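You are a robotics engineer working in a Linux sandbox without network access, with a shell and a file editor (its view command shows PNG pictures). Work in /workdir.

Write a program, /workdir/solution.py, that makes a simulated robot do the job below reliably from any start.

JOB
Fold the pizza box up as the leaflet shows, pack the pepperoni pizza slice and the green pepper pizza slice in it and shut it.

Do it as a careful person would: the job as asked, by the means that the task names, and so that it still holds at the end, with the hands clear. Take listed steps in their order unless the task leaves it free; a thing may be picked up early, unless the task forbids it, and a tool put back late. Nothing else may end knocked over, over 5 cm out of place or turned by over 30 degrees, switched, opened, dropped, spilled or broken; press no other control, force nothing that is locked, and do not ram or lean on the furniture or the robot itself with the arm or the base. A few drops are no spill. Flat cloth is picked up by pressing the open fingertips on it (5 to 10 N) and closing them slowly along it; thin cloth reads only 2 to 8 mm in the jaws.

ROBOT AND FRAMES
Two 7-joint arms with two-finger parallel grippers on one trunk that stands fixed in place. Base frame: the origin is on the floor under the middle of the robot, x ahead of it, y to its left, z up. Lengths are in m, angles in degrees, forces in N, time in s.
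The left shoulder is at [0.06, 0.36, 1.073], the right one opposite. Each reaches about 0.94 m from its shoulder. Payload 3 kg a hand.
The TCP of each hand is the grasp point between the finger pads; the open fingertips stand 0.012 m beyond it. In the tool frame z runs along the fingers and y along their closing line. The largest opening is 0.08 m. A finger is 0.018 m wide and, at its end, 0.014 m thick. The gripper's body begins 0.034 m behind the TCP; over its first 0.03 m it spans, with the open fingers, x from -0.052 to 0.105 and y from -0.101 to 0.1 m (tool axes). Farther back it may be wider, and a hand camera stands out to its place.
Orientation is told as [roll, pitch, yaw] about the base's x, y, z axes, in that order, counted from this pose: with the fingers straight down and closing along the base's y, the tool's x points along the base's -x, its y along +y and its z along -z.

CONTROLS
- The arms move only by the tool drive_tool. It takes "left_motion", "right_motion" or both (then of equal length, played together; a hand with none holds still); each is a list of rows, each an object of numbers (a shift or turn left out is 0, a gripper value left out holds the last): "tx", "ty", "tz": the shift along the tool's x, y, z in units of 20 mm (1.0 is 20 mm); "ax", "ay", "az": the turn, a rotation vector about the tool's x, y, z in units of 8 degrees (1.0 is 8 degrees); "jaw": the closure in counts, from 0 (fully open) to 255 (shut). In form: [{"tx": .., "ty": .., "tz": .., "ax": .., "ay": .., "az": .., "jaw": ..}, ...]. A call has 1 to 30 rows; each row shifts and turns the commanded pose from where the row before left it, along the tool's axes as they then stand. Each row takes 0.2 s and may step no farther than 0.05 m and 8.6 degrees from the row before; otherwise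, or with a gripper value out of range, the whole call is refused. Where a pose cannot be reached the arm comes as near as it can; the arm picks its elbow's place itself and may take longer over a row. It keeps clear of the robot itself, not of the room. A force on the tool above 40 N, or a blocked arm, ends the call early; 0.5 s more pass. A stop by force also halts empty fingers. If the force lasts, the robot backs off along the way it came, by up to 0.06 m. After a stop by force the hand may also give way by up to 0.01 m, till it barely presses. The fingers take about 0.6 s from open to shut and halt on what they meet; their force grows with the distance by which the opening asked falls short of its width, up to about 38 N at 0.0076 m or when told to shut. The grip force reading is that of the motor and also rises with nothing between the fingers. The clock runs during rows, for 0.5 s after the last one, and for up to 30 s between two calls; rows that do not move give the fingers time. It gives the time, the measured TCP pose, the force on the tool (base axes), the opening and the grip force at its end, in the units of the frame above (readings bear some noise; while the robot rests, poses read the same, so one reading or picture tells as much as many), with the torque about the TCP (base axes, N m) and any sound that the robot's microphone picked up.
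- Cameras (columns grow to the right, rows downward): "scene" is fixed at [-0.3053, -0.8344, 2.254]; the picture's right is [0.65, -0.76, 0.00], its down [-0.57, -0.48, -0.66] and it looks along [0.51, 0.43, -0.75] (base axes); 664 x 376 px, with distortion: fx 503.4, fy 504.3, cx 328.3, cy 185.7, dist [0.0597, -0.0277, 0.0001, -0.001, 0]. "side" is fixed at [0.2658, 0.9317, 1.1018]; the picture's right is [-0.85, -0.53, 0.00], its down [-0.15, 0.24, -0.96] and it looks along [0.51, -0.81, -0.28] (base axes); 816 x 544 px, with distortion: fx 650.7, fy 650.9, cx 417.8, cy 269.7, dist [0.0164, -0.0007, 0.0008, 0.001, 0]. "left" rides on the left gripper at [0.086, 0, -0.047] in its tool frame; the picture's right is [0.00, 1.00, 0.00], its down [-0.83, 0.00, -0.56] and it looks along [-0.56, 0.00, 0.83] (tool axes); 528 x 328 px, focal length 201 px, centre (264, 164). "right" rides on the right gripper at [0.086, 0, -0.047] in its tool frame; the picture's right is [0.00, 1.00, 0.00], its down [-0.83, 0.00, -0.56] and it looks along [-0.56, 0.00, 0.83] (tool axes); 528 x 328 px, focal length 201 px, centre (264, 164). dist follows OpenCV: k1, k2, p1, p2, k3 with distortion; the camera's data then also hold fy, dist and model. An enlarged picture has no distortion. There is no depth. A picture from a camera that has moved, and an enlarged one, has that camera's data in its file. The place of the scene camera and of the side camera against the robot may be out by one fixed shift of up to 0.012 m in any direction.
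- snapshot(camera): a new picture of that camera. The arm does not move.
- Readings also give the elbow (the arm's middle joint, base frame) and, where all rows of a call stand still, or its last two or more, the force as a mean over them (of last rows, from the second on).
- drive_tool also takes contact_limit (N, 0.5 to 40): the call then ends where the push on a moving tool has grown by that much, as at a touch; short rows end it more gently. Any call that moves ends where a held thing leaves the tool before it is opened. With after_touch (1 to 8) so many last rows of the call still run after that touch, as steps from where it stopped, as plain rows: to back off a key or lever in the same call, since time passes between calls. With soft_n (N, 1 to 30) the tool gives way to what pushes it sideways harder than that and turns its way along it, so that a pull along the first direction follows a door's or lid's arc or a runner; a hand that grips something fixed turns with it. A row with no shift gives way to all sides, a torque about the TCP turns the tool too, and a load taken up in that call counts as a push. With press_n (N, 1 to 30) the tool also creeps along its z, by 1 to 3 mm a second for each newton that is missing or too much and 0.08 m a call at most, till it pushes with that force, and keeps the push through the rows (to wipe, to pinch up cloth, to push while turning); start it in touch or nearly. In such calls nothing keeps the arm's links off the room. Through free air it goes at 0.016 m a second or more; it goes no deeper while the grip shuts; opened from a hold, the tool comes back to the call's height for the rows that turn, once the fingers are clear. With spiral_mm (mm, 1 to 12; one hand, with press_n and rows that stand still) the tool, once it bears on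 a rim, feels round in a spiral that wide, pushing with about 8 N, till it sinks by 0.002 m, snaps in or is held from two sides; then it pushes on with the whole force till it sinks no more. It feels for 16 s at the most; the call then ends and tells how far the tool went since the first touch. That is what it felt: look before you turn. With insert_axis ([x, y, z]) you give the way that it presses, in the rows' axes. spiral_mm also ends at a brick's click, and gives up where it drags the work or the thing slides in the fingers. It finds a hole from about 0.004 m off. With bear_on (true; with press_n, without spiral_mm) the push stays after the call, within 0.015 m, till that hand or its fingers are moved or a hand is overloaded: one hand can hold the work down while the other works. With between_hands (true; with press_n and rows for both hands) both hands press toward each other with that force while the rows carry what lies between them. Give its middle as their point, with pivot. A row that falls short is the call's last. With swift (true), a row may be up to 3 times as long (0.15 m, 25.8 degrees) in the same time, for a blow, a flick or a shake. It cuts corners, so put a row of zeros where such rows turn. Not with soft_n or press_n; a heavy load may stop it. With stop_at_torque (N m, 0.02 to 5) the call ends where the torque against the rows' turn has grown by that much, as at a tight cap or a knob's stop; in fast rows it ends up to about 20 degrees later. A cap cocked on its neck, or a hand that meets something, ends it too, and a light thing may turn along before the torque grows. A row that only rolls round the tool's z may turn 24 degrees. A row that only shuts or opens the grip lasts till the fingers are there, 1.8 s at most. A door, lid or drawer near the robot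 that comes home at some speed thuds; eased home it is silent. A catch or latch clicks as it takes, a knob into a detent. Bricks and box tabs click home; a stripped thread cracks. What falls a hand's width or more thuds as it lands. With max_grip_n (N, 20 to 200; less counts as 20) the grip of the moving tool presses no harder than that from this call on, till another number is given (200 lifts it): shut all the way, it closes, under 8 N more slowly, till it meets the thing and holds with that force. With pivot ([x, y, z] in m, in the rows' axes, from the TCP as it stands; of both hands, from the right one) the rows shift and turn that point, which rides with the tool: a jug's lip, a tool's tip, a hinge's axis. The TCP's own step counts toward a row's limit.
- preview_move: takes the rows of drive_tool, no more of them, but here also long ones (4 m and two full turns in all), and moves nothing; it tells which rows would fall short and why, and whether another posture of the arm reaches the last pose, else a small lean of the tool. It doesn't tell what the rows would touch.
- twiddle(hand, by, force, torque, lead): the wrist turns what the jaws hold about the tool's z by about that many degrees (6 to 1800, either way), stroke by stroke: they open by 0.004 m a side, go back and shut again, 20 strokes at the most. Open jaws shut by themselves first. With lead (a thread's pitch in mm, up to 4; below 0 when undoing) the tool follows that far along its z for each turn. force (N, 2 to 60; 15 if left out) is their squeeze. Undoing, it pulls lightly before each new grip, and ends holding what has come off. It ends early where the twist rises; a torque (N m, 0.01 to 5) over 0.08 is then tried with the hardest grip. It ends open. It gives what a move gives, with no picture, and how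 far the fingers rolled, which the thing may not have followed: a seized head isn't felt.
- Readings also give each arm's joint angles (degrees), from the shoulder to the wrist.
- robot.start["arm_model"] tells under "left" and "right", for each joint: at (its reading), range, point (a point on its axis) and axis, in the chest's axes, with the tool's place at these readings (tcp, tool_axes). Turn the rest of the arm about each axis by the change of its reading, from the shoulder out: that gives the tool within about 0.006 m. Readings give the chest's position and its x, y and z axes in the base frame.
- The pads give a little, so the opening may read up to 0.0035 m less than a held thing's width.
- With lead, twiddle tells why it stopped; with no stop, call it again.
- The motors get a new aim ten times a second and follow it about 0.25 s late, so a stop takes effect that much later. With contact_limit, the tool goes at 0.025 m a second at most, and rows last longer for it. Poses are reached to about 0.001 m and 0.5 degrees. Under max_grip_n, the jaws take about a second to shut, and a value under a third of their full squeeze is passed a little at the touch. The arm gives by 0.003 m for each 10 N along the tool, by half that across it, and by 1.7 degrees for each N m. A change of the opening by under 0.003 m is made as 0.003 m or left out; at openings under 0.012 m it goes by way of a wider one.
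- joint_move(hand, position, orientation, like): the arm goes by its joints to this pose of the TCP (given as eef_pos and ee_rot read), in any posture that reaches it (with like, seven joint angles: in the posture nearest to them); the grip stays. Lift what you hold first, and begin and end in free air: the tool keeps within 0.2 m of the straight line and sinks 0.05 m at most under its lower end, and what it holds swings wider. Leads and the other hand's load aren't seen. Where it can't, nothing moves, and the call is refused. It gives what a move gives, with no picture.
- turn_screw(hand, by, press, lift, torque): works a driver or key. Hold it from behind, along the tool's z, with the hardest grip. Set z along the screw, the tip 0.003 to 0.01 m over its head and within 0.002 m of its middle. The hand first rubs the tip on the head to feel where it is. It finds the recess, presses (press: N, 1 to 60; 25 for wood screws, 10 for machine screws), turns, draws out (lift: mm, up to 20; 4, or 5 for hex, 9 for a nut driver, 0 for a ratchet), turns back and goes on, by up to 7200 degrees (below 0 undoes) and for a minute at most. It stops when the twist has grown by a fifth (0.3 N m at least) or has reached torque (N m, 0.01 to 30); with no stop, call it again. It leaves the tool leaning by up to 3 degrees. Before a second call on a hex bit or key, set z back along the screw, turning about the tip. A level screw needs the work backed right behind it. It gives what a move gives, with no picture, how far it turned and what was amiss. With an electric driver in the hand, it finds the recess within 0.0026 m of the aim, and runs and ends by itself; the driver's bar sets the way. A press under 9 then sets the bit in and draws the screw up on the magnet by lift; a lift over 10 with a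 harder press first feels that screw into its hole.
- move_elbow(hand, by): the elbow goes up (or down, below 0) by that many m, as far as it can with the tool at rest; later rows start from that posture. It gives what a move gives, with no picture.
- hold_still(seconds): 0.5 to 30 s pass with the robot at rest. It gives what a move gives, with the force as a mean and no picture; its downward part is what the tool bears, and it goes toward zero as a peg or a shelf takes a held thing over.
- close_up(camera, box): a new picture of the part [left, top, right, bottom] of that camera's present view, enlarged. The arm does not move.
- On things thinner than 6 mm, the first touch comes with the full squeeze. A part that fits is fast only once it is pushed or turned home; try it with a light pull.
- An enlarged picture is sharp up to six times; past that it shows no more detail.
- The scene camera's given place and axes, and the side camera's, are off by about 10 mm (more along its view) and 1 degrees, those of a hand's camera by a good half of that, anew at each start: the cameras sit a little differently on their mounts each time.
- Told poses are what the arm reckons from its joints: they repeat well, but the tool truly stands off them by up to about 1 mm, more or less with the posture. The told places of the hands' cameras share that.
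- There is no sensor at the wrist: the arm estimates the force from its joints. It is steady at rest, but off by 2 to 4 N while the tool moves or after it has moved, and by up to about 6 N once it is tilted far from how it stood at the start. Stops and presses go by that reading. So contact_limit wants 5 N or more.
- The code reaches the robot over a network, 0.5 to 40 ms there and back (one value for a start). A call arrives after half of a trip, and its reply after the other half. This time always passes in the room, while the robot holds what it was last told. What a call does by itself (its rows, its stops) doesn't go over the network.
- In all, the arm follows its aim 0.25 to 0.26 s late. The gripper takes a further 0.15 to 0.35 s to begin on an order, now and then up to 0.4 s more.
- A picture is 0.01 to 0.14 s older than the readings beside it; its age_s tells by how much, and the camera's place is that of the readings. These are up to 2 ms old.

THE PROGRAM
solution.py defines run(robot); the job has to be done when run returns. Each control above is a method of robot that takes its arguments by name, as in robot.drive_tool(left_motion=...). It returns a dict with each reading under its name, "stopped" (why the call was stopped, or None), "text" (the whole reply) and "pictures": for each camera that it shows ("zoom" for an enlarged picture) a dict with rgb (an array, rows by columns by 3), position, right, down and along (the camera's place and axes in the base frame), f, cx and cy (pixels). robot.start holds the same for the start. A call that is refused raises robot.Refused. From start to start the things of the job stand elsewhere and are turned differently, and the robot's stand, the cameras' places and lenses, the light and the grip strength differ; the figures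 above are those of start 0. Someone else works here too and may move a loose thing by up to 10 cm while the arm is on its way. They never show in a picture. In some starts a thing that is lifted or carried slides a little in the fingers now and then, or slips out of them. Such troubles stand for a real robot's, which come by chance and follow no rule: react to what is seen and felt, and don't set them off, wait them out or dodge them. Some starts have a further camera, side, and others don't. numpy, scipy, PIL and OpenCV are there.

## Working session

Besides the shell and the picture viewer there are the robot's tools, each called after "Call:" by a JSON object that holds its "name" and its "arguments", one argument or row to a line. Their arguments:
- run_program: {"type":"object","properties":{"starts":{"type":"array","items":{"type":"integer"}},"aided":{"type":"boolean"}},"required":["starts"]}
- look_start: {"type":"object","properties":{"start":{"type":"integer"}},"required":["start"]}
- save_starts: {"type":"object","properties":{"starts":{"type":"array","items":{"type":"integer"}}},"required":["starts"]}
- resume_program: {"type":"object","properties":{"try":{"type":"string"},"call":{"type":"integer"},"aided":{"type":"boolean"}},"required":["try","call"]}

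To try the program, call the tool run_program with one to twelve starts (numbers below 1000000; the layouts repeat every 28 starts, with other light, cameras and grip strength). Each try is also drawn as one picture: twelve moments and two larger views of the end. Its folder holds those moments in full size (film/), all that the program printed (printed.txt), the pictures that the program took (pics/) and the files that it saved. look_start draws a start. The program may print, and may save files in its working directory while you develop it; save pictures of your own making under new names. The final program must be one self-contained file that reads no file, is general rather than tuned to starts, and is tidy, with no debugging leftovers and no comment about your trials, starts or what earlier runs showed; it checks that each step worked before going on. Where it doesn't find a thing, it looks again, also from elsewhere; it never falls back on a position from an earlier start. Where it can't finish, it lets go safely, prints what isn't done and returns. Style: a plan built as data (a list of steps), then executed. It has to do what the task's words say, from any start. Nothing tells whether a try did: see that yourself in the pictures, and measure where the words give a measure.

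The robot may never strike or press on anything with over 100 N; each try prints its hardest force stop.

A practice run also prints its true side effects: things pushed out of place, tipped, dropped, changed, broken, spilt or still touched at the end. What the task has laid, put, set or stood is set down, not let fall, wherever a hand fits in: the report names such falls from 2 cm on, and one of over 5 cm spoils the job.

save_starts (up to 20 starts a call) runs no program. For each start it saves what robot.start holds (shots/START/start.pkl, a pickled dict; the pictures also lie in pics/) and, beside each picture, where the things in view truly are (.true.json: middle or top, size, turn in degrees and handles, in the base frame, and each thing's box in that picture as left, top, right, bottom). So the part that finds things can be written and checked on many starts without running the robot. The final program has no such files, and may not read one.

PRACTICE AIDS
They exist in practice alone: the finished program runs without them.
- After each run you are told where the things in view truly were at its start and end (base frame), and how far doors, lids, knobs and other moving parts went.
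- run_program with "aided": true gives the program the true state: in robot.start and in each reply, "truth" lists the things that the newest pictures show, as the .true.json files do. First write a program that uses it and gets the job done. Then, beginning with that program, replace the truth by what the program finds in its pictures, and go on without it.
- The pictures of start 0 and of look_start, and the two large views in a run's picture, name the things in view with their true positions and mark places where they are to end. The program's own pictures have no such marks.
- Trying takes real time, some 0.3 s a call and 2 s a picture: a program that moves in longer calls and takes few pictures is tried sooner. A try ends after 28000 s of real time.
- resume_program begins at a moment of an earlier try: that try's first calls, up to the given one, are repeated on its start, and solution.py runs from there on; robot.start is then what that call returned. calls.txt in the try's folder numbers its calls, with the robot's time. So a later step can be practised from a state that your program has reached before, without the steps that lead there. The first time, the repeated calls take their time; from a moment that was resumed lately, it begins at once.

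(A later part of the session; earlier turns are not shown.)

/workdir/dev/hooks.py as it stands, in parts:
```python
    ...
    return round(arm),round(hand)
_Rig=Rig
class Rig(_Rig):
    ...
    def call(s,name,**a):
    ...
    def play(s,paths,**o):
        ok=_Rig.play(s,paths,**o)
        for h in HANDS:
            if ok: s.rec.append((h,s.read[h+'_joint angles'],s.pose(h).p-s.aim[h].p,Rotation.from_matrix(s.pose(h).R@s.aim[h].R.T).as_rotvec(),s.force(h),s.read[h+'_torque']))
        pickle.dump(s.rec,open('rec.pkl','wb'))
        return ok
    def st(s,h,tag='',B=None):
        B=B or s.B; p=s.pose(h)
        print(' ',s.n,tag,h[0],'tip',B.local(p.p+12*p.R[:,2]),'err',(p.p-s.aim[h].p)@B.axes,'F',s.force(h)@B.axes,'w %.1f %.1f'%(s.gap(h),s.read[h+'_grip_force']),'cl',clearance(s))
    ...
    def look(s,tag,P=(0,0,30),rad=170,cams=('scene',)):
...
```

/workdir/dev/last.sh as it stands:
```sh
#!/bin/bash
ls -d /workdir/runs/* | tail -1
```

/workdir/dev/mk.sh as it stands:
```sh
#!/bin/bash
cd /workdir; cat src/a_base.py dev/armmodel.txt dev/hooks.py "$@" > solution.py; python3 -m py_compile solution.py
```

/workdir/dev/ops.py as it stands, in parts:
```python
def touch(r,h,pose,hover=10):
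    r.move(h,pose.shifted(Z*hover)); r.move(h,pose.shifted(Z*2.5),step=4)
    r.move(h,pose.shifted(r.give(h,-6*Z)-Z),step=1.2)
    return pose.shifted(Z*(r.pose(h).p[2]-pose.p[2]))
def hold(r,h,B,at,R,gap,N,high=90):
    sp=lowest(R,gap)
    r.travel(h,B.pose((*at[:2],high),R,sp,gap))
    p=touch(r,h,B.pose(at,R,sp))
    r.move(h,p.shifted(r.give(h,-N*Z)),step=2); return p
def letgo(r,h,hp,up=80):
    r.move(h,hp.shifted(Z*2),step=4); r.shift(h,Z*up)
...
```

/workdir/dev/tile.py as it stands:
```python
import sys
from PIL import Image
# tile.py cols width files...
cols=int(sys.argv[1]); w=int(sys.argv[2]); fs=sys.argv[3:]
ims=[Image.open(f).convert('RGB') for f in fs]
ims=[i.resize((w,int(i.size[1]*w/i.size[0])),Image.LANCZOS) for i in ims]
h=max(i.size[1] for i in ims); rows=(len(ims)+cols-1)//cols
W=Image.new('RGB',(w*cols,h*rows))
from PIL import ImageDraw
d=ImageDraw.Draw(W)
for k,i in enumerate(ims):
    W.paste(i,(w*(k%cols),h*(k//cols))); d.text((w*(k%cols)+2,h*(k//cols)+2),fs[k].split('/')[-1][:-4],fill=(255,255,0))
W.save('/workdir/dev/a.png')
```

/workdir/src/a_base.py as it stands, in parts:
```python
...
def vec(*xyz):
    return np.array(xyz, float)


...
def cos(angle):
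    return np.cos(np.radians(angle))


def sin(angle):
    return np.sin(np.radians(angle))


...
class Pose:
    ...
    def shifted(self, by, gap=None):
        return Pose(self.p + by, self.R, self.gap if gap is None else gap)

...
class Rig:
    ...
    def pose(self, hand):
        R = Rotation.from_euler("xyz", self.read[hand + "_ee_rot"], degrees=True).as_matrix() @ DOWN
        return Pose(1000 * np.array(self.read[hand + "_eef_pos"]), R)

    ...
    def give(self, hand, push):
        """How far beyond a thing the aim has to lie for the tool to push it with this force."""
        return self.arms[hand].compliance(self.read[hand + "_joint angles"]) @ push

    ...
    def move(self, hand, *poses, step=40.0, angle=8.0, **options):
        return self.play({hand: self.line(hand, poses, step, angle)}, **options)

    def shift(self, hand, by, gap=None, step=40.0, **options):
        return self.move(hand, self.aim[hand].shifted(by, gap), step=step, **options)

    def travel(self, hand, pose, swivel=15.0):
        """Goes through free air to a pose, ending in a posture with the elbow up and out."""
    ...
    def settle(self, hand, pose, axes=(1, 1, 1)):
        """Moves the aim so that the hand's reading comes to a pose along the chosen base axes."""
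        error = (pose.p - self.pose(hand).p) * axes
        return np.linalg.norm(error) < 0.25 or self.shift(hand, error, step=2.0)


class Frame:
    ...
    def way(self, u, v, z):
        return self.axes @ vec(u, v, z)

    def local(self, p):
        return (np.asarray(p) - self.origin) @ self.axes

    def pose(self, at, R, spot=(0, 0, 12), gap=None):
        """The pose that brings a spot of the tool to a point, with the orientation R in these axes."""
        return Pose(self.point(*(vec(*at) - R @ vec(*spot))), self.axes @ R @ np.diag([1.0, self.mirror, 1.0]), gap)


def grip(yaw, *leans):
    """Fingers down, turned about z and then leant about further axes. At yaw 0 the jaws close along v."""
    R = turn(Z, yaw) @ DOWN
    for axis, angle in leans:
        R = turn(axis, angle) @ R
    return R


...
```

View /workdir/dev/a.png

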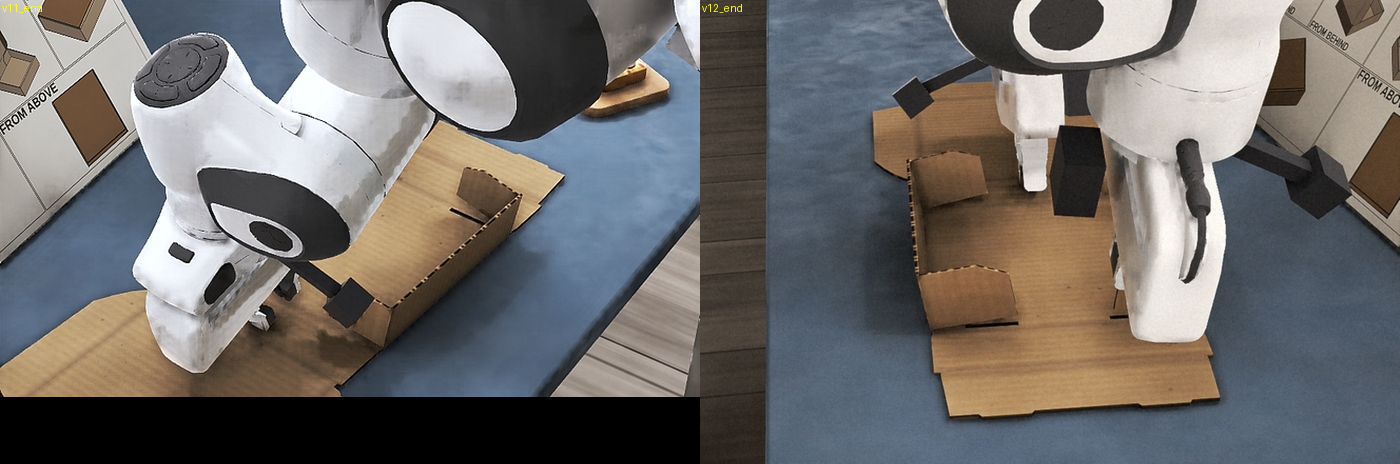

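```bash
cd /workdir; cat >> dev/ops.py <<'E'
def lift_front(r,B,F,u=0,N=7):
    R=grip(180,(U,-1)); gap=20; sp=(0,-24,12); L=102.5
    r.travel(F,B.pose((u,-205,60),R,sp,gap))
    p=touch(r,F,B.pose((u,-204,0),R,sp)); z=B.local(p.p+p.R@sp)[2]
    r.move(F,B.pose((u,-200.5,z+0.1),R,sp),step=2)
    r.settle(F,B.pose((u,-200.5,z+0.1),R,sp)); r.st(F,'near')
    off=r.aim[F].p-r.pose(F).p
    def at(th,n,t=0):
        d=B.way(0,-cos(th),sin(th)); nn=B.way(0,sin(th),cos(th))
        return B.pose((u,-96.5-L*cos(th)-1.5*sin(th),z+0.1+L*sin(th)-np.clip((th-35)*0.3,0,12)),R,sp).shifted(off+r.give(F,-n*d+t*nn))
    r.move(F,at(0,N,-1),step=1); r.st(F,'push')
    r.play({F:[at(1,N,1),at(3,N,2),at(6,N,2.5),at(10,N,2.5)]+[at(a,N*min(1,(90-a)/60),2.5) for a in range(15,96,5)]}); r.st(F,'lift')
    r.call('hold_still',seconds=5)
    r.look('up')
    r.play({F:[at(a,0,0) for a in range(88,40,-8)]})
    r.shift(F,B.way(0,-15,30)); r.look('rest')
def pinch_side(r,B,K,v=70):
    R=grip(-90,(U,-15))
    r.travel(K,B.pose((-88,v,100),R,gap=40)); r.move(K,B.pose((-89,v,28),R),step=15)
    r.move(K,B.pose((-91.5,v,28),R,gap=0)); r.call('hold_still',seconds=1); r.st(K,'pinch')
    r.shift(K,r.give(K,-12*Z),step=2); r.st(K,'press')
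def roll_front(r,B,F,u=-45,g=42,lean=10):
    R=grip(180,(U,lean)); toe=vec(0,-g/2-14,12); heel=vec(0,-g/2,12); mid=(toe+heel)/2
    def on(H,d,n,rad,t=0):
        h=max((R@(c-mid))@n for c in(toe,heel))
        return B.pose(H+rad*d-(1.5+h)*n,R,mid).shifted(r.give(F,t*B.way(*n)))
    up=lambda th,t=0: on(vec(u,-96.5,1.5),vec(0,-cos(th),sin(th)),vec(0,sin(th),cos(th)),93,t)
    over=lambda f,t=0: on(vec(u,-96.5+6.8*sin(f/2),49.5+6.8*cos(f/2)),vec(0,sin(f),cos(f)),vec(0,cos(f),-sin(f)),38,t)
    p=up(45); r.travel(F,p.shifted(B.way(0,-10,30),g)); r.move(F,p,step=15)
    r.move(F,*[up(a,2) for a in range(50,91,8)],*[over(f,6) for f in range(8,91,8)],step=10); r.st(F,'over'); r.look('over',(0,-90,40),110,('scene','side'))
    R0=grip(180)
    r.move(F,B.pose((u,-62,42),R,heel).shifted(r.give(F,-6*Z)),B.pose((u,-62,30),R0,heel).shifted(r.give(F,-5*Z)),step=4,angle=3); r.st(F,'down'); r.look('down',(0,-90,40),110,('scene','side'))
    for g2,z in((34,25),(26,22),(18,20),(12,20)):
        r.move(F,B.pose((u,-99+g2/2,z),R0),step=3); r.shift(F,0*Z,g2); r.st(F,'g%d'%g2); r.look('g%d'%g2,(0,-90,40),110,('side',))
    r.shift(F,0*Z,0); r.call('hold_still',seconds=1); r.st(F,'shut'); r.look('shut',(0,-90,40),110,('scene','side'))
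E
cat > dev/e14.py <<'E'
def run(robot):
    r=Rig(robot); B=r.look('s'); K,F='left','right'
    r.shift(F,B.way(0,-30,40))
    letgo(r,K,r.pose(K),70); B=r.look('s')
    hp=hold(r,K,B,(0,45,3),grip(0,(U,-8)),0,22,70); r.st(K)
    lift_front(r,r.look('h'),F)
    letgo(r,K,hp,80); B=r.look('free')
    pinch_side(r,B,K); B=r.look('pinched')
    roll_front(r,B,F)
    r.shift(F,0*Z,40); r.shift(F,B.way(0,0,60)); r.shift(F,B.way(0,-100,0))
    r.look('end',cams=('scene','side'))
E
dev/mk.sh dev/ops.py dev/e14.py
```

```text
(no output)
```

Call:
{"name": "resume_program", "arguments": {
  "try": "runs/031_start1",
  "call": 132,
  "aided": true
}}

```text
start 1: the program ran to its end; ended at 332 s after 68 calls; force stops 5, the hardest at 44 N; side effects: pizza box left side is still touched; picture: runs/032_start1/film.png
truly, at the start (base frame, m): pizza box middle [0.642, 0.087, 0.741], turned -3.0 degrees; pepperoni pizza slice middle [0.618, -0.292, 0.761], turned -115.0 degrees; pizza box inside top [0.642, 0.088, 0.743], turned -3.0 degrees; green pepper pizza slice middle [0.759, -0.367, 0.761], turned -120.0 degrees; pizza box left back ear middle [0.532, 0.212, 0.741], turned to 0.0 degrees (shut 90.0, open 0.0); pizza box back wall middle [0.648, 0.207, 0.741], turned to -0.0 degrees (shut 90.0, open 0.0); pizza box left side middle [0.526, 0.092, 0.741], turned to 0.0 degrees (shut 90.0, open 0.0); pizza box left lid wing middle [0.548, 0.331, 0.741], turned to 0.0 degrees (shut 90.0, open 0.0); pizza box lid middle [0.653, 0.323, 0.741], turned to 0.0 degrees (shut 90.0, open 0.0); pizza box right back ear middle [0.763, 0.201, 0.741], turned to 0.0 degrees (shut 90.0, open 0.0); pizza box right side middle [0.757, 0.081, 0.741], turned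 to 0.0 degrees (shut 90.0, open 0.0); pizza box left front ear middle [0.521, -0.03, 0.741], turned to -0.0 degrees (shut 90.0, open 0.0); serving board middle [0.688, -0.329, 0.746], turned -118.0 degrees; pizza box front wall middle [0.636, -0.034, 0.741], turned to -0.0 degrees (shut 90.0, open 0.0); pizza box wall top middle [0.635, -0.061, 0.741], turned to -0.0 degrees (shut 90.0, open 0.0); pizza box right lid wing middle [0.759, 0.321, 0.741], turned to 0.0 degrees (shut 90.0, open 0.0)
truly, at the end (base frame, m): pizza box middle [0.642, 0.084, 0.742], turned -3.0 degrees; pepperoni pizza slice middle [0.618, -0.292, 0.761], turned -115.0 degrees; pizza box inside top [0.642, 0.086, 0.743], turned -3.0 degrees; green pepper pizza slice middle [0.759, -0.367, 0.761], turned -120.0 degrees; pizza box left back ear middle [0.582, 0.183, 0.766], turned to 84.8 degrees (shut 90.0, open 0.0); pizza box left side middle [0.55, 0.089, 0.766], turned to 89.4 degrees (shut 90.0, open 0.0); pizza box inner wall middle [0.635, -0.04, 0.804], turned to 6.2 degrees (shut 90.0, open 0.0); pizza box wall top middle [0.635, -0.046, 0.778], turned to 53.3 degrees (shut 90.0, open 0.0); pizza box back wall middle [0.648, 0.205, 0.742], turned to -0.2 degrees (shut 90.0, open 0.0); pizza box left front ear middle [0.574, -0.007, 0.766], turned to 86.1 degrees (shut 90.0, open 0.0); pizza box front wall middle [0.636, -0.03, 0.758], turned to 43.7 degrees (shut 90.0, open 0.0); pizza box right back ear middle [0.713, 0.176, 0.768], turned to 85.6 degrees (shut 90.0, open 0.0); pizza box right front ear middle [0.702, -0.014, 0.768], turned to 85.3 degrees (shut 90.0, open 0.0); pizza box left lid wing middle [0.548, 0.329, 0.742], turned to 0.0 degrees (shut 90.0, open 0.0);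 pizza box lid middle [0.654, 0.32, 0.742], turned to 0.1 degrees (shut 90.0, open 0.0); pizza box right side middle [0.735, 0.08, 0.766], turned to 84.6 degrees (shut 90.0, open 0.0)
truly, parts that move: pizza box left back ear turns from 90 (shut) to 0 (open) degrees: 0 at the start, -1 to 143.8 on the way, 84.8 at the end; pizza box back wall turns from 90 (shut) to 0 (open) degrees: -0 at the start, -0.2 to 0.2 on the way, -0.2 at the end; pizza box left side turns from 90 (shut) to 0 (open) degrees: 0 at the start, 0 to 90 on the way, 89.4 at the end; pizza box left lid wing turns from 90 (shut) to 0 (open) degrees: 0 at the start, 0 to 0 on the way, 0 at the end; pizza box lid turns from 90 (shut) to 0 (open) degrees: 0 at the start, -0.2 to 0.3 on the way, 0.1 at the end; pizza box right back ear turns from 90 (shut) to 0 (open) degrees: 0 at the start, -0.9 to 145.4 on the way, 85.6 at the end; pizza box right side turns from 90 (shut) to 0 (open) degrees: 0 at the start, 0 to 90.1 on the way, 84.6 at the end; pizza box left front ear turns from 90 (shut) to 0 (open) degrees: -0 at the start, -0.9 to 144.3 on the way, 86.1 at the end
```

```bash
cd /workdir; cat $(dev/last.sh)/log.txt
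```

```text
LOOK 2 s [639.2  83.6] -2.9 t 0 0.741 Lbear=85 Lside=80 Rbear=86 Rfear=85 Rside=81
LOOK 6 s [638.   84.4] -2.9 t 0 0.742 Lbear=85 Lside=80 Rbear=86 Rfear=85 Rside=81
  12  l tip [-0.6 31.5  2.6] err [ 3.4 -0.8 11.3] F [ 1.3 -0.3 19.6] w 0.0 16.2 cl (231, 146)
LOOK 13 h [638.   84.4] -2.9 t 0 0.741 Lbear=85 Lfear=85 Lside=80 Rbear=86 Rfear=85 Rside=81
  20 near r tip [  -0.3 -224.7    0.1] err [-0.6 -0.4  0.5] F [ 0.8  1.7 -0.1] w 19.9 0.0 cl (150, 59)
  21 push r tip [  -0.1 -220.5    0. ] err [ 0.1 -2.   0.6] F [ 2.7 -2.9 -0.7] w 19.1 0.0 cl (147, 55)
CLEAR 22 (102, -4)
  22 lift r tip [   4.9 -124.5   91.9] err [  4.4 -14.    2.1] F [ -0.8 -31.2   6.7] w 19.5 0.1 cl (102, -4)
LOOK 24 up [641.8  94.6] -2.3 t 0 0.741 fwall=76 innerwall=5 Lbear=85 Lfear=86 Lside=80 Rbear=86 Rfear=86 Rside=81 walltop=8
LOOK 27 rest [639.6  88.8] -2.6 t 0 0.741 fwall=41 Lbear=85 Lfear=85 Lside=80 Rbear=86 Rfear=85 Rside=81 walltop=3
LOOK 30 free [637.8  85.4] -2.9 t 0 0.741 fwall=40 Lbear=85 Lfear=85 Lside=80 Rbear=86 Rfear=85 Rside=81 walltop=3
  35 pinch l tip [-91.1  70.4  28.2] err [0.4 0.4 0.2] F [ 0.2 -0.6  0.4] w 2.7 20.9 cl (177, 155)
  36 press l tip [-91.4  70.5  28. ] err [1.9 0.3 5.7] F [-0.6 -0.8 13.5] w 2.7 20.9 cl (176, 154)
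LOOK 37 pinched [638.2  85.4] -2.9 t 0 0.741 fwall=40 Lbear=85 Lfear=86 Lside=89 Rbear=86 Rfear=85 Rside=81 walltop=3
  41 over r tip [-44.4 -81.6  54.2] err [1.5 0.1 3.9] F [-0.6  1.   5.7] w 42.1 0.6 cl (88, 30)
LOOK 44 over [638.6  86.6] -2.7 t 0 0.741 fwall=73 innerwall=10 Lbear=85 Lfear=88 Lside=89 Rbear=86 Rfear=90 Rside=87 walltop=88
STOP 45 stopped in row 8 (right hand): the force on the tool passed its limit at 42 N (the readings are from after the stop); the commanded pose is now the measured one
  45 down r tip [-43.1 -82.1  50.3] err [0. 0. 0.] F [-0.8  0.6  2.9] w 42.1 0.7 cl (70, 20)
LOOK 47 down [639.6  87.4] -2.7 t 0 0.741 fwall=72 innerwall=9 Lbear=85 Lfear=90 Lside=90 Rbear=86 Rfear=90 Rside=90 walltop=96
STOP 48 stopped in row 8 (right hand): the force on the tool passed its limit at 42 N (the readings are from after the stop); the commanded pose is now the measured one
  49 g34 r tip [-43.  -81.1  51. ] err [-0.   0.5  0.8] F [-0.7  1.3  5.9] w 34.7 0.9 cl (65, 16)
LOOK 50 g34 [640.4  87.6] -2.7 t 0 0.741 fwall=70 innerwall=12 Lbear=85 Lfear=88 Lside=90 Rbear=86 Rfear=89 Rside=90 walltop=95
STOP 51 stopped in row 9 (right hand): the force on the tool passed its limit at 44 N (the readings are from after the stop); the commanded pose is now the measured one
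  52 g26 r tip [-43.6 -78.8  50.9] err [-0.5  0.7  0.7] F [-1.8  4.7  6.2] w 27.3 1.8 cl (63, 13)
LOOK 53 g26 [640.4  86.6] -2.7 t 0 0.741 fwall=70 innerwall=13 Lbear=85 Lfear=88 Lside=90 Rbear=86 Rfear=88 Rside=90 walltop=94
STOP 54 stopped in row 9 (right hand): the force on the tool passed its limit at 41 N (the readings are from after the stop); the commanded pose is now the measured one
  55 g18 r tip [-43.2 -75.7  51. ] err [0.1 1.3 0.2] F [-1.3  4.1  6.8] w 18.3 2.2 cl (61, 10)
LOOK 56 g18 [640.8  85.2] -3.0 t 0 0.741 fwall=69 innerwall=14 Lbear=85 Lfear=88 Lside=90 Rbear=86 Rfear=88 Rside=90 walltop=94
STOP 57 stopped in row 9 (right hand): the force on the tool passed its limit at 42 N (the readings are from after the stop); the commanded pose is now the measured one
  58 g12 r tip [-42.6 -76.2  50.5] err [ 0.  -0.3 -0.1] F [-1.7 -1.2  4.8] w 12.1 0.1 cl (63, 11)
LOOK 59 g12 [641.4  85.4] -2.7 t 0 0.742 fwall=72 innerwall=13 Lbear=85 Lfear=89 Lside=90 Rbear=86 Rfear=90 Rside=90 walltop=94
  61 shut r tip [-43.5 -77.4  50. ] err [ 0.2 -1.4 -0.6] F [-1.6 -1.5  4.1] w 0.0 16.6 cl (63, 11)
LOOK 63 shut [641.4  85.4] -2.7 t 0 0.742 fwall=80 innerwall=10 Lbear=85 Lfear=89 Lside=90 Rbear=86 Rfear=94 Rside=90 walltop=93
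LOOK 68 end [641.8  84.4] -2.9 t 0 0.742 fwall=44 innerwall=6 Lbear=85 Lfear=86 Lside=89 Rbear=86 Rfear=85 Rside=85 walltop=53
```

```bash
cd /workdir; d=$(dev/last.sh); ls $d | tr '\n' ' '; python3 dev/tile.py 3 530 $(ls $d/v*_up.png $d/v*_over.png $d/v*_down.png $d/v*_g34.png)
```

```text
calls.txt film film.png log.txt pics printed.txt rec.pkl solution.py v01_s.png v02_s.png v03_h.png v04_up.png v05_rest.png v06_free.png v07_pinched.png v08_over.png v09_over.png v10_down.png v11_down.png v12_g34.png v13_g26.png v14_g18.png v15_g12.png v16_shut.png v17_shut.png v18_end.png v19_end.png 
```

View /workdir/dev/a.png

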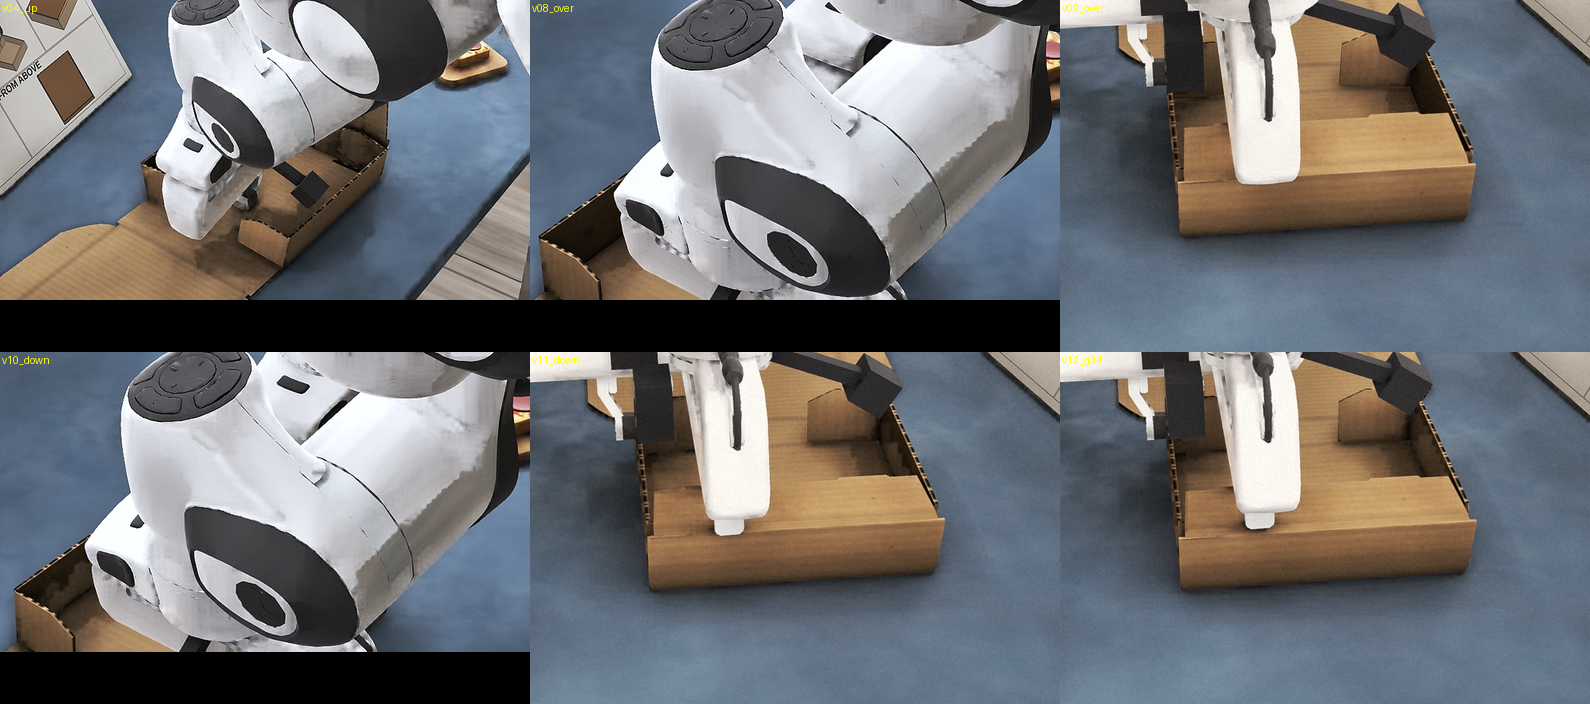

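```bash
cd /workdir; python3 - <<'E'
s=open('dev/ops.py').read()
s=s[:s.index('def roll_front')]
s=s.replace("def lift_front(r,B,F,u=0,N=7):","def lift_front(r,B,F,u=0,N=7,L=102.5,top=80):").replace("; L=102.5\n","\n").replace("(u,-205,60)","(u,-102.5-L,60)").replace("(u,-204,0)","(u,-101.5-L,0)").replace("(u,-200.5,","(u,-98-L,").replace("range(15,96,5)","range(15,top+1,5)").replace("range(88,40,-8)","range(top-7,top//2-8,-8)")
s+='''def roll_front(r,B,F,u=-45,g=56,lean=15,a0=38):
    R=grip(180,(U,lean)); toe=vec(0,-g/2-14,12); heel=vec(0,-g/2,12); mid=(toe+heel)/2
    def on(H,d,n,rad,t=0):
        h=max((R@(c-mid))@n for c in(toe,heel))
        return B.pose(H+rad*d-(1.5+h)*n,R,mid).shifted(r.give(F,t*B.way(*n)))
    up=lambda th,t=0: on(vec(u,-96.5,1.5),vec(0,-cos(th),sin(th)),vec(0,sin(th),cos(th)),90,t)
    over=lambda f,t=0: on(vec(u,-96.5-7*f/90,49.5),vec(0,sin(f),cos(f)),vec(0,cos(f),-sin(f)),41,t)
    p=up(a0); r.travel(F,p.shifted(B.way(0,-10,30),g)); r.move(F,p,step=15)
    r.move(F,*[up(a,2) for a in range(a0+6,91,8)],*[over(f,5) for f in range(8,91,8)],step=10); r.st(F,'over'); r.look('over',(0,-90,40),110,('side',))
    def jaws(hv,hz,ov,l):
        gap=(hv-ov)/cos(l); return B.pose((u,hv,hz),grip(180,(U,l)),(0,-gap/2,12),gap).shifted(r.give(F,-4*Z))
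    S=[(-68,52,-68-g*cos(lean),lean),(-72,42,-112,12),(-63,38,-101,10),(-65,28,-99,6),(-73,22,-99,3),(-81,20,-99,0)]
    for a,b in zip(S,S[1:]):
        a,b=vec(*a),vec(*b); n=max(2,int(round(abs((a[0]-a[2])-(b[0]-b[2]))/4)))
        P=[]
        for k in range(1,n+1):
            gap=jaws(*(a+(b-a)*k/n)).gap
            for j in (2,1,0):
                p=jaws(*(a+(b-a)*(k-j/3)/n)); p.gap=gap; P.append(p)
        r.play({F:P}); r.st(F,'s'); r.look('s',(0,-90,40),110,('side',))
    r.shift(F,0*Z,0); r.call('hold_still',seconds=1); r.st(F,'shut'); r.look('shut',(0,-90,40),110,('side',))
'''
open('dev/ops.py','w').write(s)
E
cat > dev/e14.py <<'E'
def run(robot):
    r=Rig(robot); B=r.look('s'); K,F='left','right'
    r.shift(F,B.way(0,-30,40))
    letgo(r,K,r.pose(K),70); B=r.look('s')
    pinch_side(r,B,K); B=r.look('pinched')
    lift_front(r,B,F,u=-52,L=105.5); B=r.look('free')
    roll_front(r,B,F)
    r.shift(F,0*Z,40); r.shift(F,B.way(0,0,60)); r.shift(F,B.way(0,-100,0))
    r.look('end',cams=('scene','side'))
E
dev/mk.sh dev/ops.py dev/e14.py
```

```text
(no output)
```

Call:
{"name": "resume_program", "arguments": {
  "try": "runs/031_start1",
  "call": 132,
  "aided": true
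}}

```text
start 1: the program ran to its end; ended at 315 s after 52 calls; force stops 0; side effects: pizza box left side is still touched; picture: runs/033_start1/film.png
truly, at the start (base frame, m): pizza box middle [0.642, 0.087, 0.741], turned -3.0 degrees; pepperoni pizza slice middle [0.618, -0.292, 0.761], turned -115.0 degrees; pizza box inside top [0.642, 0.088, 0.743], turned -3.0 degrees; green pepper pizza slice middle [0.759, -0.367, 0.761], turned -120.0 degrees; pizza box left back ear middle [0.532, 0.212, 0.741], turned to 0.0 degrees (shut 90.0, open 0.0); pizza box back wall middle [0.648, 0.207, 0.741], turned to -0.0 degrees (shut 90.0, open 0.0); pizza box left side middle [0.526, 0.092, 0.741], turned to 0.0 degrees (shut 90.0, open 0.0); pizza box left lid wing middle [0.548, 0.331, 0.741], turned to 0.0 degrees (shut 90.0, open 0.0); pizza box lid middle [0.653, 0.323, 0.741], turned to 0.0 degrees (shut 90.0, open 0.0); pizza box right back ear middle [0.763, 0.201, 0.741], turned to 0.0 degrees (shut 90.0, open 0.0); pizza box right side middle [0.757, 0.081, 0.741], turned to 0.0 degrees (shut 90.0, open 0.0); pizza box left front ear middle [0.521, -0.03, 0.741], turned to -0.0 degrees (shut 90.0, open 0.0); serving board middle [0.688, -0.329, 0.746], turned -118.0 degrees; pizza box front wall middle [0.636, -0.034, 0.741], turned to -0.0 degrees (shut 90.0, open 0.0); pizza box wall top middle [0.635, -0.061, 0.741], turned to -0.0 degrees (shut 90.0, open 0.0); pizza box right lid wing middle [0.759, 0.321, 0.741], turned to 0.0 degrees (shut 90.0, open 0.0)
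truly, at the end (base frame, m): pizza box middle [0.638, 0.085, 0.741], turned -3.0 degrees; pepperoni pizza slice middle [0.618, -0.292, 0.761], turned -115.0 degrees; pizza box inside top [0.638, 0.086, 0.743], turned -3.0 degrees; green pepper pizza slice middle [0.759, -0.367, 0.761], turned -120.0 degrees; pizza box left back ear middle [0.578, 0.183, 0.766], turned to 84.9 degrees (shut 90.0, open 0.0); pizza box left side middle [0.547, 0.089, 0.766], turned to 89.4 degrees (shut 90.0, open 0.0); pizza box inner wall middle [0.63, -0.09, 0.742], turned to 0.1 degrees (shut 90.0, open 0.0); pizza box wall top middle [0.631, -0.063, 0.742], turned to 0.1 degrees (shut 90.0, open 0.0); pizza box back wall middle [0.644, 0.205, 0.742], turned to 0.1 degrees (shut 90.0, open 0.0); pizza box left front ear middle [0.571, -0.008, 0.766], turned to 85.1 degrees (shut 90.0, open 0.0); pizza box front wall middle [0.633, -0.036, 0.742], turned to -0.0 degrees (shut 90.0, open 0.0); pizza box right front ear middle [0.7, -0.014, 0.77], turned to 85.1 degrees (shut 90.0, open 0.0); pizza box right back ear middle [0.711, 0.177, 0.769], turned to 85.7 degrees (shut 90.0, open 0.0); pizza box left lid wing middle [0.544, 0.329, 0.742], turned to 0.0 degrees (shut 90.0, open 0.0); pizza box lid middle [0.649, 0.321, 0.742], turned to -0.1 degrees (shut 90.0, open 0.0); pizza box right side middle [0.734, 0.08, 0.765], turned to 80.7 degrees (shut 90.0, open 0.0)
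truly, parts that move: pizza box left back ear turns from 90 (shut) to 0 (open) degrees: 0 at the start, 0 to 85 on the way, 84.9 at the end; pizza box back wall turns from 90 (shut) to 0 (open) degrees: -0 at the start, -0 to 0.1 on the way, 0.1 at the end; pizza box left side turns from 90 (shut) to 0 (open) degrees: 0 at the start, 0 to 89.9 on the way, 89.4 at the end; pizza box left lid wing turns from 90 (shut) to 0 (open) degrees: 0 at the start, 0 to 0 on the way, 0 at the end; pizza box lid turns from 90 (shut) to 0 (open) degrees: 0 at the start, -0.1 to 0.3 on the way, -0.1 at the end; pizza box right back ear turns from 90 (shut) to 0 (open) degrees: 0 at the start, 0 to 85.8 on the way, 85.7 at the end; pizza box right side turns from 90 (shut) to 0 (open) degrees: 0 at the start, 0 to 80.7 on the way, 80.7 at the end; pizza box left front ear turns from 90 (shut) to 0 (open) degrees: -0 at the start, -0 to 90.4 on the way, 85.1 at the end
```

```bash
cd /workdir; cat $(dev/last.sh)/log.txt | sed 's/Lbear=8. //; s/Rbear=8. //'
```

```text
LOOK 2 s [639.2  83.6] -2.9 t 0 0.741 Lside=80 Rfear=85 Rside=81
LOOK 6 s [637.6  84.4] -2.7 t 0 0.742 Lside=80 Rfear=85 Rside=81
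  11 pinch l tip [-91.7  69.8  27.4] err [-0.2 -0.2 -0.6] F [-0.4  0.7 -0.7] w 2.7 21.3 cl (263, 245)
  12 press l tip [-91.6  69.8  27.2] err [ 1.7 -0.4  4.9] F [-1.3  0.2 10.7] w 2.7 20.8 cl (264, 246)
LOOK 13 pinched [638.4  84.4] -2.7 t 0 0.741 Lfear=85 Lside=90 Rfear=85 Rside=81
  20 near r tip [ -51.5 -227.7    0.1] err [ 0.  -0.8 -0.1] F [ 1.3  0.7 -0.2] w 19.9 0.0 cl (199, 156)
  21 push r tip [ -52.5 -223.8    0.4] err [ 0.1 -2.4  0.1] F [ 2.  -3.9 -0.3] w 19.1 0.1 cl (196, 153)
  22 lift r tip [ -52.8 -138.6   91.5] err [-0.5 -0.5 -0.5] F [ 0.   1.3 -2.8] w 19.9 0.1 cl (118, 78)
LOOK 24 up [638.4  84.6] -2.7 t 0 0.741 Lfear=85 Lside=90 Rfear=85 Rside=81
LOOK 27 rest [638.4  84.6] -2.7 t 0 0.741 Lfear=85 Lside=89 Rfear=85 Rside=81
LOOK 28 free [638.4  84.6] -2.7 t 0 0.741 Lfear=85 Lside=89 Rfear=85 Rside=81
  32 over r tip [-45.3 -97.1  42.6] err [ 0.5 -0.7  0.2] F [-0.6  2.4  0. ] w 56.2 0.0 cl (98, 48)
LOOK 34 over [638.4  84.6] -2.7 t 0 0.741 Lfear=85 Lside=89 Rfear=85 Rside=81
  35 s r tip [-45.2 -92.7  36.2] err [ 0.4 -0.3  0.7] F [ 0.3  1.  -1.6] w 41.0 0.0 cl (86, 37)
LOOK 36 s [638.4  84.6] -2.7 t 0 0.741 Lfear=85 Lside=89 Rfear=85 Rside=81
  37 s r tip [-45.8 -82.   33. ] err [-0.2  0.3  0.6] F [ 1.3  0.1 -0.5] w 37.8 0.0 cl (75, 26)
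LOOK 38 s [638.4  84.6] -2.7 t 0 0.741 Lfear=85 Lside=89 Rfear=85 Rside=81
  39 s r tip [-45.  -82.4  24.7] err [0.7 0.  0.8] F [ 1.3  0.9 -0.2] w 33.9 0.0 cl (66, 22)
LOOK 40 s [638.4  84.6] -2.7 t 0 0.741 Lfear=85 Lside=89 Rfear=85 Rside=81
  41 s r tip [-45.5 -86.6  19.8] err [ 0.2 -0.2  0.8] F [ 1.   1.5 -0.1] w 26.1 0.1 cl (64, 21)
LOOK 42 s [638.4  84.4] -2.7 t 0 0.741 Lfear=85 Lside=89 Rfear=85 Rside=81
  43 s r tip [-45.2 -91.   18. ] err [ 0.5 -0.8  0.3] F [-0.2  2.  -2. ] w 17.9 0.1 cl (61, 22)
LOOK 44 s [638.4  84.4] -2.7 t 0 0.741 Lfear=85 Lside=89 Rfear=85 Rside=81
  46 shut r tip [-45.2 -92.3  18.2] err [ 0.4 -2.   0.5] F [-0.7 -2.1 -1.6] w 2.7 20.9 cl (62, 23)
LOOK 47 shut [638.4  84.8] -2.6 t 0 0.741 Lfear=90 Lside=89 Rfear=85 Rside=81
LOOK 52 end [638.4  84.8] -2.6 t 0 0.741 Lfear=85 Lside=89 Rfear=85 Rside=81
```

```bash
cd /workdir; ls runs | tail -3; grep -n "def " dev/ops.py; sed -i 's/lift_front(r,B,F,u=-52,L=105.5)/lift_front(r,B,F,u=-52,L=104.5,N=10)/' dev/e14.py; dev/mk.sh dev/ops.py dev/e14.py
```

```text
031_start1
032_start1
033_start1
1:def touch(r,h,pose,hover=10):
5:def hold(r,h,B,at,R,gap,N,high=90):
10:def letgo(r,h,hp,up=80):
12:def lift_side(r,B,s,hp,K='left',F='right',N=11,v=10,top=60,lean=15):
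19:    def at(th,n,t=0):
27:def side_pose(B,s,th,v,R,sp,rad=38):
32:def fold_side(r,B,s,a0,top,K='left',v=65,lean=0,wait=0,first=True,extra=0):
46:def ear_pose(B,s,e,beta,R,alpha=84,rad=36,z=13):
52:def fold_ear(r,B,h,s,e,top=145,wait=8,b0=-20,alpha=84):
61:def lift_front(r,B,F,u=0,N=7,L=102.5,top=80):
68:    def at(th,n,t=0):
77:def pinch_side(r,B,K,v=70):
82:def roll_front(r,B,F,u=-45,g=56,lean=15,a0=38):
84:    def on(H,d,n,rad,t=0):
91:    def jaws(hv,hz,ov,l):
```

Call:
{"name": "resume_program", "arguments": {
  "try": "runs/031_start1",
  "call": 132,
  "aided": true
}}

```text
start 1: the program ran to its end; ended at 315 s after 52 calls; force stops 0; side effects: pizza box left side is still touched; picture: runs/034_start1/film.png
truly, at the start (base frame, m): pizza box middle [0.642, 0.087, 0.741], turned -3.0 degrees; pepperoni pizza slice middle [0.618, -0.292, 0.761], turned -115.0 degrees; pizza box inside top [0.642, 0.088, 0.743], turned -3.0 degrees; green pepper pizza slice middle [0.759, -0.367, 0.761], turned -120.0 degrees; pizza box left back ear middle [0.532, 0.212, 0.741], turned to 0.0 degrees (shut 90.0, open 0.0); pizza box back wall middle [0.648, 0.207, 0.741], turned to -0.0 degrees (shut 90.0, open 0.0); pizza box left side middle [0.526, 0.092, 0.741], turned to 0.0 degrees (shut 90.0, open 0.0); pizza box left lid wing middle [0.548, 0.331, 0.741], turned to 0.0 degrees (shut 90.0, open 0.0); pizza box lid middle [0.653, 0.323, 0.741], turned to 0.0 degrees (shut 90.0, open 0.0); pizza box right back ear middle [0.763, 0.201, 0.741], turned to 0.0 degrees (shut 90.0, open 0.0); pizza box right side middle [0.757, 0.081, 0.741], turned to 0.0 degrees (shut 90.0, open 0.0); pizza box left front ear middle [0.521, -0.03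, 0.741], turned to -0.0 degrees (shut 90.0, open 0.0); serving board middle [0.688, -0.329, 0.746], turned -118.0 degrees; pizza box front wall middle [0.636, -0.034, 0.741], turned to -0.0 degrees (shut 90.0, open 0.0); pizza box wall top middle [0.635, -0.061, 0.741], turned to -0.0 degrees (shut 90.0, open 0.0); pizza box right lid wing middle [0.759, 0.321, 0.741], turned to 0.0 degrees (shut 90.0, open 0.0)
truly, at the end (base frame, m): pizza box middle [0.639, 0.085, 0.741], turned -3.0 degrees; pepperoni pizza slice middle [0.618, -0.292, 0.761], turned -115.0 degrees; pizza box inside top [0.639, 0.087, 0.743], turned -3.0 degrees; green pepper pizza slice middle [0.759, -0.367, 0.761], turned -120.0 degrees; pizza box left back ear middle [0.578, 0.184, 0.766], turned to 84.9 degrees (shut 90.0, open 0.0); pizza box left side middle [0.547, 0.09, 0.766], turned to 89.5 degrees (shut 90.0, open 0.0); pizza box inner wall middle [0.63, -0.089, 0.744], turned to -0.5 degrees (shut 90.0, open 0.0); pizza box wall top middle [0.632, -0.063, 0.743], turned to -0.9 degrees (shut 90.0, open 0.0); pizza box back wall middle [0.644, 0.206, 0.742], turned to 0.1 degrees (shut 90.0, open 0.0); pizza box left front ear middle [0.572, -0.007, 0.766], turned to 85.1 degrees (shut 90.0, open 0.0); pizza box front wall middle [0.633, -0.035, 0.742], turned to 2.0 degrees (shut 90.0, open 0.0); pizza box right front ear middle [0.701, -0.013, 0.77], turned to 85.1 degrees (shut 90.0, open 0.0); pizza box right back ear middle [0.712, 0.177, 0.769], turned to 85.7 degrees (shut 90.0, open 0.0); pizza box left lid wing middle [0.544, 0.33, 0.742], turned to 0.1 degrees (shut 90.0, open 0.0); pizza box lid middle [0.65, 0.321, 0.742], turned to -0.1 degrees (shut 90.0, open 0.0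); pizza box right side middle [0.734, 0.081, 0.765], turned to 80.7 degrees (shut 90.0, open 0.0)
truly, parts that move: pizza box left back ear turns from 90 (shut) to 0 (open) degrees: 0 at the start, 0 to 85 on the way, 84.9 at the end; pizza box back wall turns from 90 (shut) to 0 (open) degrees: -0 at the start, -0 to 0.2 on the way, 0.1 at the end; pizza box left side turns from 90 (shut) to 0 (open) degrees: 0 at the start, 0 to 89.9 on the way, 89.5 at the end; pizza box left lid wing turns from 90 (shut) to 0 (open) degrees: 0 at the start, 0 to 0.1 on the way, 0.1 at the end; pizza box lid turns from 90 (shut) to 0 (open) degrees: 0 at the start, -0.1 to 0.3 on the way, -0.1 at the end; pizza box right back ear turns from 90 (shut) to 0 (open) degrees: 0 at the start, 0 to 85.8 on the way, 85.7 at the end; pizza box right side turns from 90 (shut) to 0 (open) degrees: 0 at the start, 0 to 80.7 on the way, 80.7 at the end; pizza box left front ear turns from 90 (shut) to 0 (open) degrees: -0 at the start, -0 to 90.7 on the way, 85.1 at the end
```

```bash
cd /workdir; cat $(dev/last.sh)/log.txt | sed 's/Lbear=8. //; s/Rbear=8. //'
```

```text
LOOK 2 s [639.2  83.6] -2.9 t 0 0.741 Lside=80 Rfear=85 Rside=81
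LOOK 6 s [637.6  84.4] -2.7 t 0 0.742 Lside=80 Rfear=85 Rside=81
  11 pinch l tip [-91.2  69.5  27.7] err [ 0.3 -0.5 -0.3] F [-0.3  0.6 -0.4] w 2.7 21.3 cl (263, 246)
  12 press l tip [-91.3  69.5  27.5] err [ 2.1 -0.6  5.2] F [-1.4 -0.2 12.6] w 2.7 20.8 cl (264, 246)
LOOK 13 pinched [638.6  84.4] -2.7 t 0 0.741 Lfear=85 Lside=90 Rfear=85 Rside=81
  20 near r tip [ -51.8 -226.9   -0.1] err [-0.1 -1.1 -0.3] F [ 0.7 -0.3  0.1] w 19.9 0.1 cl (198, 155)
  21 push r tip [ -51.7 -222.1    1. ] err [ 1.1 -3.6  0.3] F [ 2.1 -7.1 -0.5] w 18.3 0.1 cl (193, 150)
  22 lift r tip [ -52.5 -137.9   91.6] err [-0.2 -0.3  0.7] F [ 0.4 -0.3 -3.2] w 19.9 0.0 cl (118, 79)
LOOK 24 up [638.4  85.6] -2.7 t 0 0.741 fwall=2 Lfear=85 Lside=90 Rfear=85 Rside=81
LOOK 27 rest [638.4  85.6] -2.7 t 0 0.741 fwall=2 Lfear=85 Lside=90 Rfear=85 Rside=81
LOOK 28 free [638.4  85.6] -2.7 t 0 0.741 fwall=2 Lfear=85 Lside=90 Rfear=85 Rside=81
  32 over r tip [-45.5 -96.2  42.9] err [0.3 0.2 0.5] F [-1.1  1.6  0.4] w 56.2 0.1 cl (97, 47)
LOOK 34 over [638.4  85.4] -2.7 t 0 0.741 fwall=2 Lfear=85 Lside=90 Rfear=85 Rside=81
  35 s r tip [-44.9 -92.   35.9] err [0.8 0.2 0.4] F [ 0.7  1.8 -1.8] w 41.0 0.1 cl (86, 37)
LOOK 36 s [638.6  85.4] -2.7 t 0 0.741 fwall=2 Lfear=85 Lside=90 Rfear=85 Rside=81
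  37 s r tip [-45.2 -81.7  33. ] err [0.6 0.5 0.6] F [ 0.4  2.4 -0.1] w 37.8 0.0 cl (74, 24)
LOOK 38 s [638.6  85.4] -2.7 t 0 0.741 fwall=2 Lfear=85 Lside=90 Rfear=85 Rside=81
  39 s r tip [-45.1 -82.6  24.4] err [ 0.7 -0.4  0.5] F [1.3 1.5 0.5] w 33.9 0.0 cl (66, 21)
LOOK 40 s [638.6  85.4] -2.7 t 0 0.741 fwall=2 Lfear=85 Lside=90 Rfear=85 Rside=81
  41 s r tip [-45.4 -86.   19. ] err [0.4 0.2 0. ] F [0.6 0.9 0. ] w 26.1 0.0 cl (62, 19)
LOOK 42 s [638.6  85.4] -2.7 t 0 0.741 fwall=2 Lfear=86 Lside=90 Rfear=85 Rside=81
  43 s r tip [-45.3 -90.3  18.3] err [ 0.6 -0.1  0.6] F [ 0.6  1.6 -2. ] w 17.9 0.1 cl (59, 20)
LOOK 44 s [638.6  85.4] -2.7 t 0 0.741 fwall=2 Lfear=85 Lside=90 Rfear=85 Rside=81
  46 shut r tip [-45.2 -92.1  18.4] err [ 0.7 -1.8  0.7] F [-0.4 -3.3 -1.6] w 2.7 21.1 cl (60, 21)
LOOK 47 shut [638.6  85.4] -2.7 t 0 0.741 fwall=2 Lfear=91 Lside=90 Rfear=85 Rside=81
LOOK 52 end [638.6  85.4] -2.7 t 0 0.741 fwall=2 Lfear=85 Lside=90 Rfear=85 Rside=81
```

```bash
cd /workdir; python3 - <<'E'
s=open('dev/ops.py').read()
s=s.replace("""    r.play({F:[at(1,N,1),at(3,N,2),at(6,N,2.5),at(10,N,2.5)]+""","""    if DEBUG:
      for a in (1,3,6,10,14,18,24,30):
        r.play({F:[at(a,N,min(a,2.5))]}); r.st(F,a); r.look('a%d'%a,(-20,-150,10),90,('side',))
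      return
    r.play({F:[at(1,N,1),at(3,N,2),at(6,N,2.5),at(10,N,2.5)]+""")
s='DEBUG=False\n'+s
open('dev/ops.py','w').write(s)
E
cat > dev/e15.py <<'E'
DEBUG=True
def run(robot):
    r=Rig(robot); B=r.look('s'); K,F='left','right'
    r.shift(F,B.way(0,-30,40))
    letgo(r,K,r.pose(K),70); B=r.look('s')
    pinch_side(r,B,K); B=r.look('pinched')
    lift_front(r,B,F,u=-52,L=104.5,N=10)
E
sed -i 's/if .now. in t and abs(t\[.now.\])>1.5))/if "now" in t and abs(t["now"])>1.5 and not any(x in k for x in HIDE)))/; s/^_Rig=Rig/HIDE=[]\n_Rig=Rig/' dev/hooks.py; sed -i '1a HIDE[:]=["ear"]' dev/e15.py
dev/mk.sh dev/ops.py dev/e15.py
```

```text
(no output)
```

Call:
{"name": "resume_program", "arguments": {
  "try": "runs/031_start1",
  "call": 132,
  "aided": true
}}

```text
start 1: the program ran to its end; ended at 283 s after 38 calls; force stops 0; side effects: pizza box inner is still touched; pizza box left side is still touched; picture: runs/035_start1/film.png
truly, at the start (base frame, m): pizza box middle [0.642, 0.087, 0.741], turned -3.0 degrees; pepperoni pizza slice middle [0.618, -0.292, 0.761], turned -115.0 degrees; pizza box inside top [0.642, 0.088, 0.743], turned -3.0 degrees; green pepper pizza slice middle [0.759, -0.367, 0.761], turned -120.0 degrees; pizza box left back ear middle [0.532, 0.212, 0.741], turned to 0.0 degrees (shut 90.0, open 0.0); pizza box back wall middle [0.648, 0.207, 0.741], turned to -0.0 degrees (shut 90.0, open 0.0); pizza box left side middle [0.526, 0.092, 0.741], turned to 0.0 degrees (shut 90.0, open 0.0); pizza box left lid wing middle [0.548, 0.331, 0.741], turned to 0.0 degrees (shut 90.0, open 0.0); pizza box lid middle [0.653, 0.323, 0.741], turned to 0.0 degrees (shut 90.0, open 0.0); pizza box right back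 ear middle [0.763, 0.201, 0.741], turned to 0.0 degrees (shut 90.0, open 0.0); pizza box right side middle [0.757, 0.081, 0.741], turned to 0.0 degrees (shut 90.0, open 0.0); pizza box left front ear middle [0.521, -0.03, 0.741], turned to -0.0 degrees (shut 90.0, open 0.0); serving board middle [0.688, -0.329, 0.746], turned -118.0 degrees; pizza box front wall middle [0.636, -0.034, 0.741], turned to -0.0 degrees (shut 90.0, open 0.0); pizza box wall top middle [0.635, -0.061, 0.741], turned to -0.0 degrees (shut 90.0, open 0.0); pizza box right lid wing middle [0.759, 0.321, 0.741], turned to 0.0 degrees (shut 90.0, open 0.0)
truly, at the end (base frame, m): pizza box middle [0.639, 0.085, 0.741], turned -3.0 degrees; pepperoni pizza slice middle [0.618, -0.292, 0.761], turned -115.0 degrees; green pepper pizza slice middle [0.759, -0.367, 0.761], turned -120.0 degrees; pizza box left back ear middle [0.579, 0.184, 0.766], turned to 84.9 degrees (shut 90.0, open 0.0); pizza box inner wall middle [0.63, -0.08, 0.777], turned to 8.7 degrees (shut 90.0, open 0.0); pizza box left side middle [0.547, 0.09, 0.766], turned to 89.6 degrees (shut 90.0, open 0.0); pizza box wall top middle [0.631, -0.059, 0.76], turned to 9.9 degrees (shut 90.0, open 0.0); pizza box back wall middle [0.645, 0.206, 0.742], turned to 0.1 degrees (shut 90.0, open 0.0); pizza box front wall middle [0.633, -0.034, 0.75], turned to 20.9 degrees (shut 90.0, open 0.0); pizza box left front ear middle [0.571, -0.007, 0.766], turned to 85.0 degrees (shut 90.0, open 0.0); pizza box right back ear middle [0.712, 0.177, 0.769], turned to 85.7 degrees (shut 90.0, open 0.0); pizza box right front ear middle [0.7, -0.014, 0.77], turned to 85.1 degrees (shut 90.0, open 0.0); pizza box left lid wing middle [0.545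, 0.33, 0.742], turned to 0.1 degrees (shut 90.0, open 0.0); pizza box lid middle [0.65, 0.321, 0.742], turned to -0.1 degrees (shut 90.0, open 0.0); pizza box right side middle [0.734, 0.08, 0.765], turned to 80.7 degrees (shut 90.0, open 0.0); serving board middle [0.688, -0.329, 0.746], turned -118.0 degrees
truly, parts that move: pizza box left back ear turns from 90 (shut) to 0 (open) degrees: 0 at the start, 0 to 85 on the way, 84.9 at the end; pizza box back wall turns from 90 (shut) to 0 (open) degrees: -0 at the start, -0 to 0.1 on the way, 0.1 at the end; pizza box left side turns from 90 (shut) to 0 (open) degrees: 0 at the start, 0 to 89.8 on the way, 89.6 at the end; pizza box left lid wing turns from 90 (shut) to 0 (open) degrees: 0 at the start, 0 to 0.1 on the way, 0.1 at the end; pizza box lid turns from 90 (shut) to 0 (open) degrees: 0 at the start, -0.1 to 0.3 on the way, -0.1 at the end; pizza box right back ear turns from 90 (shut) to 0 (open) degrees: 0 at the start, 0 to 85.8 on the way, 85.7 at the end; pizza box right side turns from 90 (shut) to 0 (open) degrees: 0 at the start, 0 to 80.7 on the way, 80.7 at the end; pizza box left front ear turns from 90 (shut) to 0 (open) degrees: -0 at the start, -0 to 85 on the way, 85 at the end
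```

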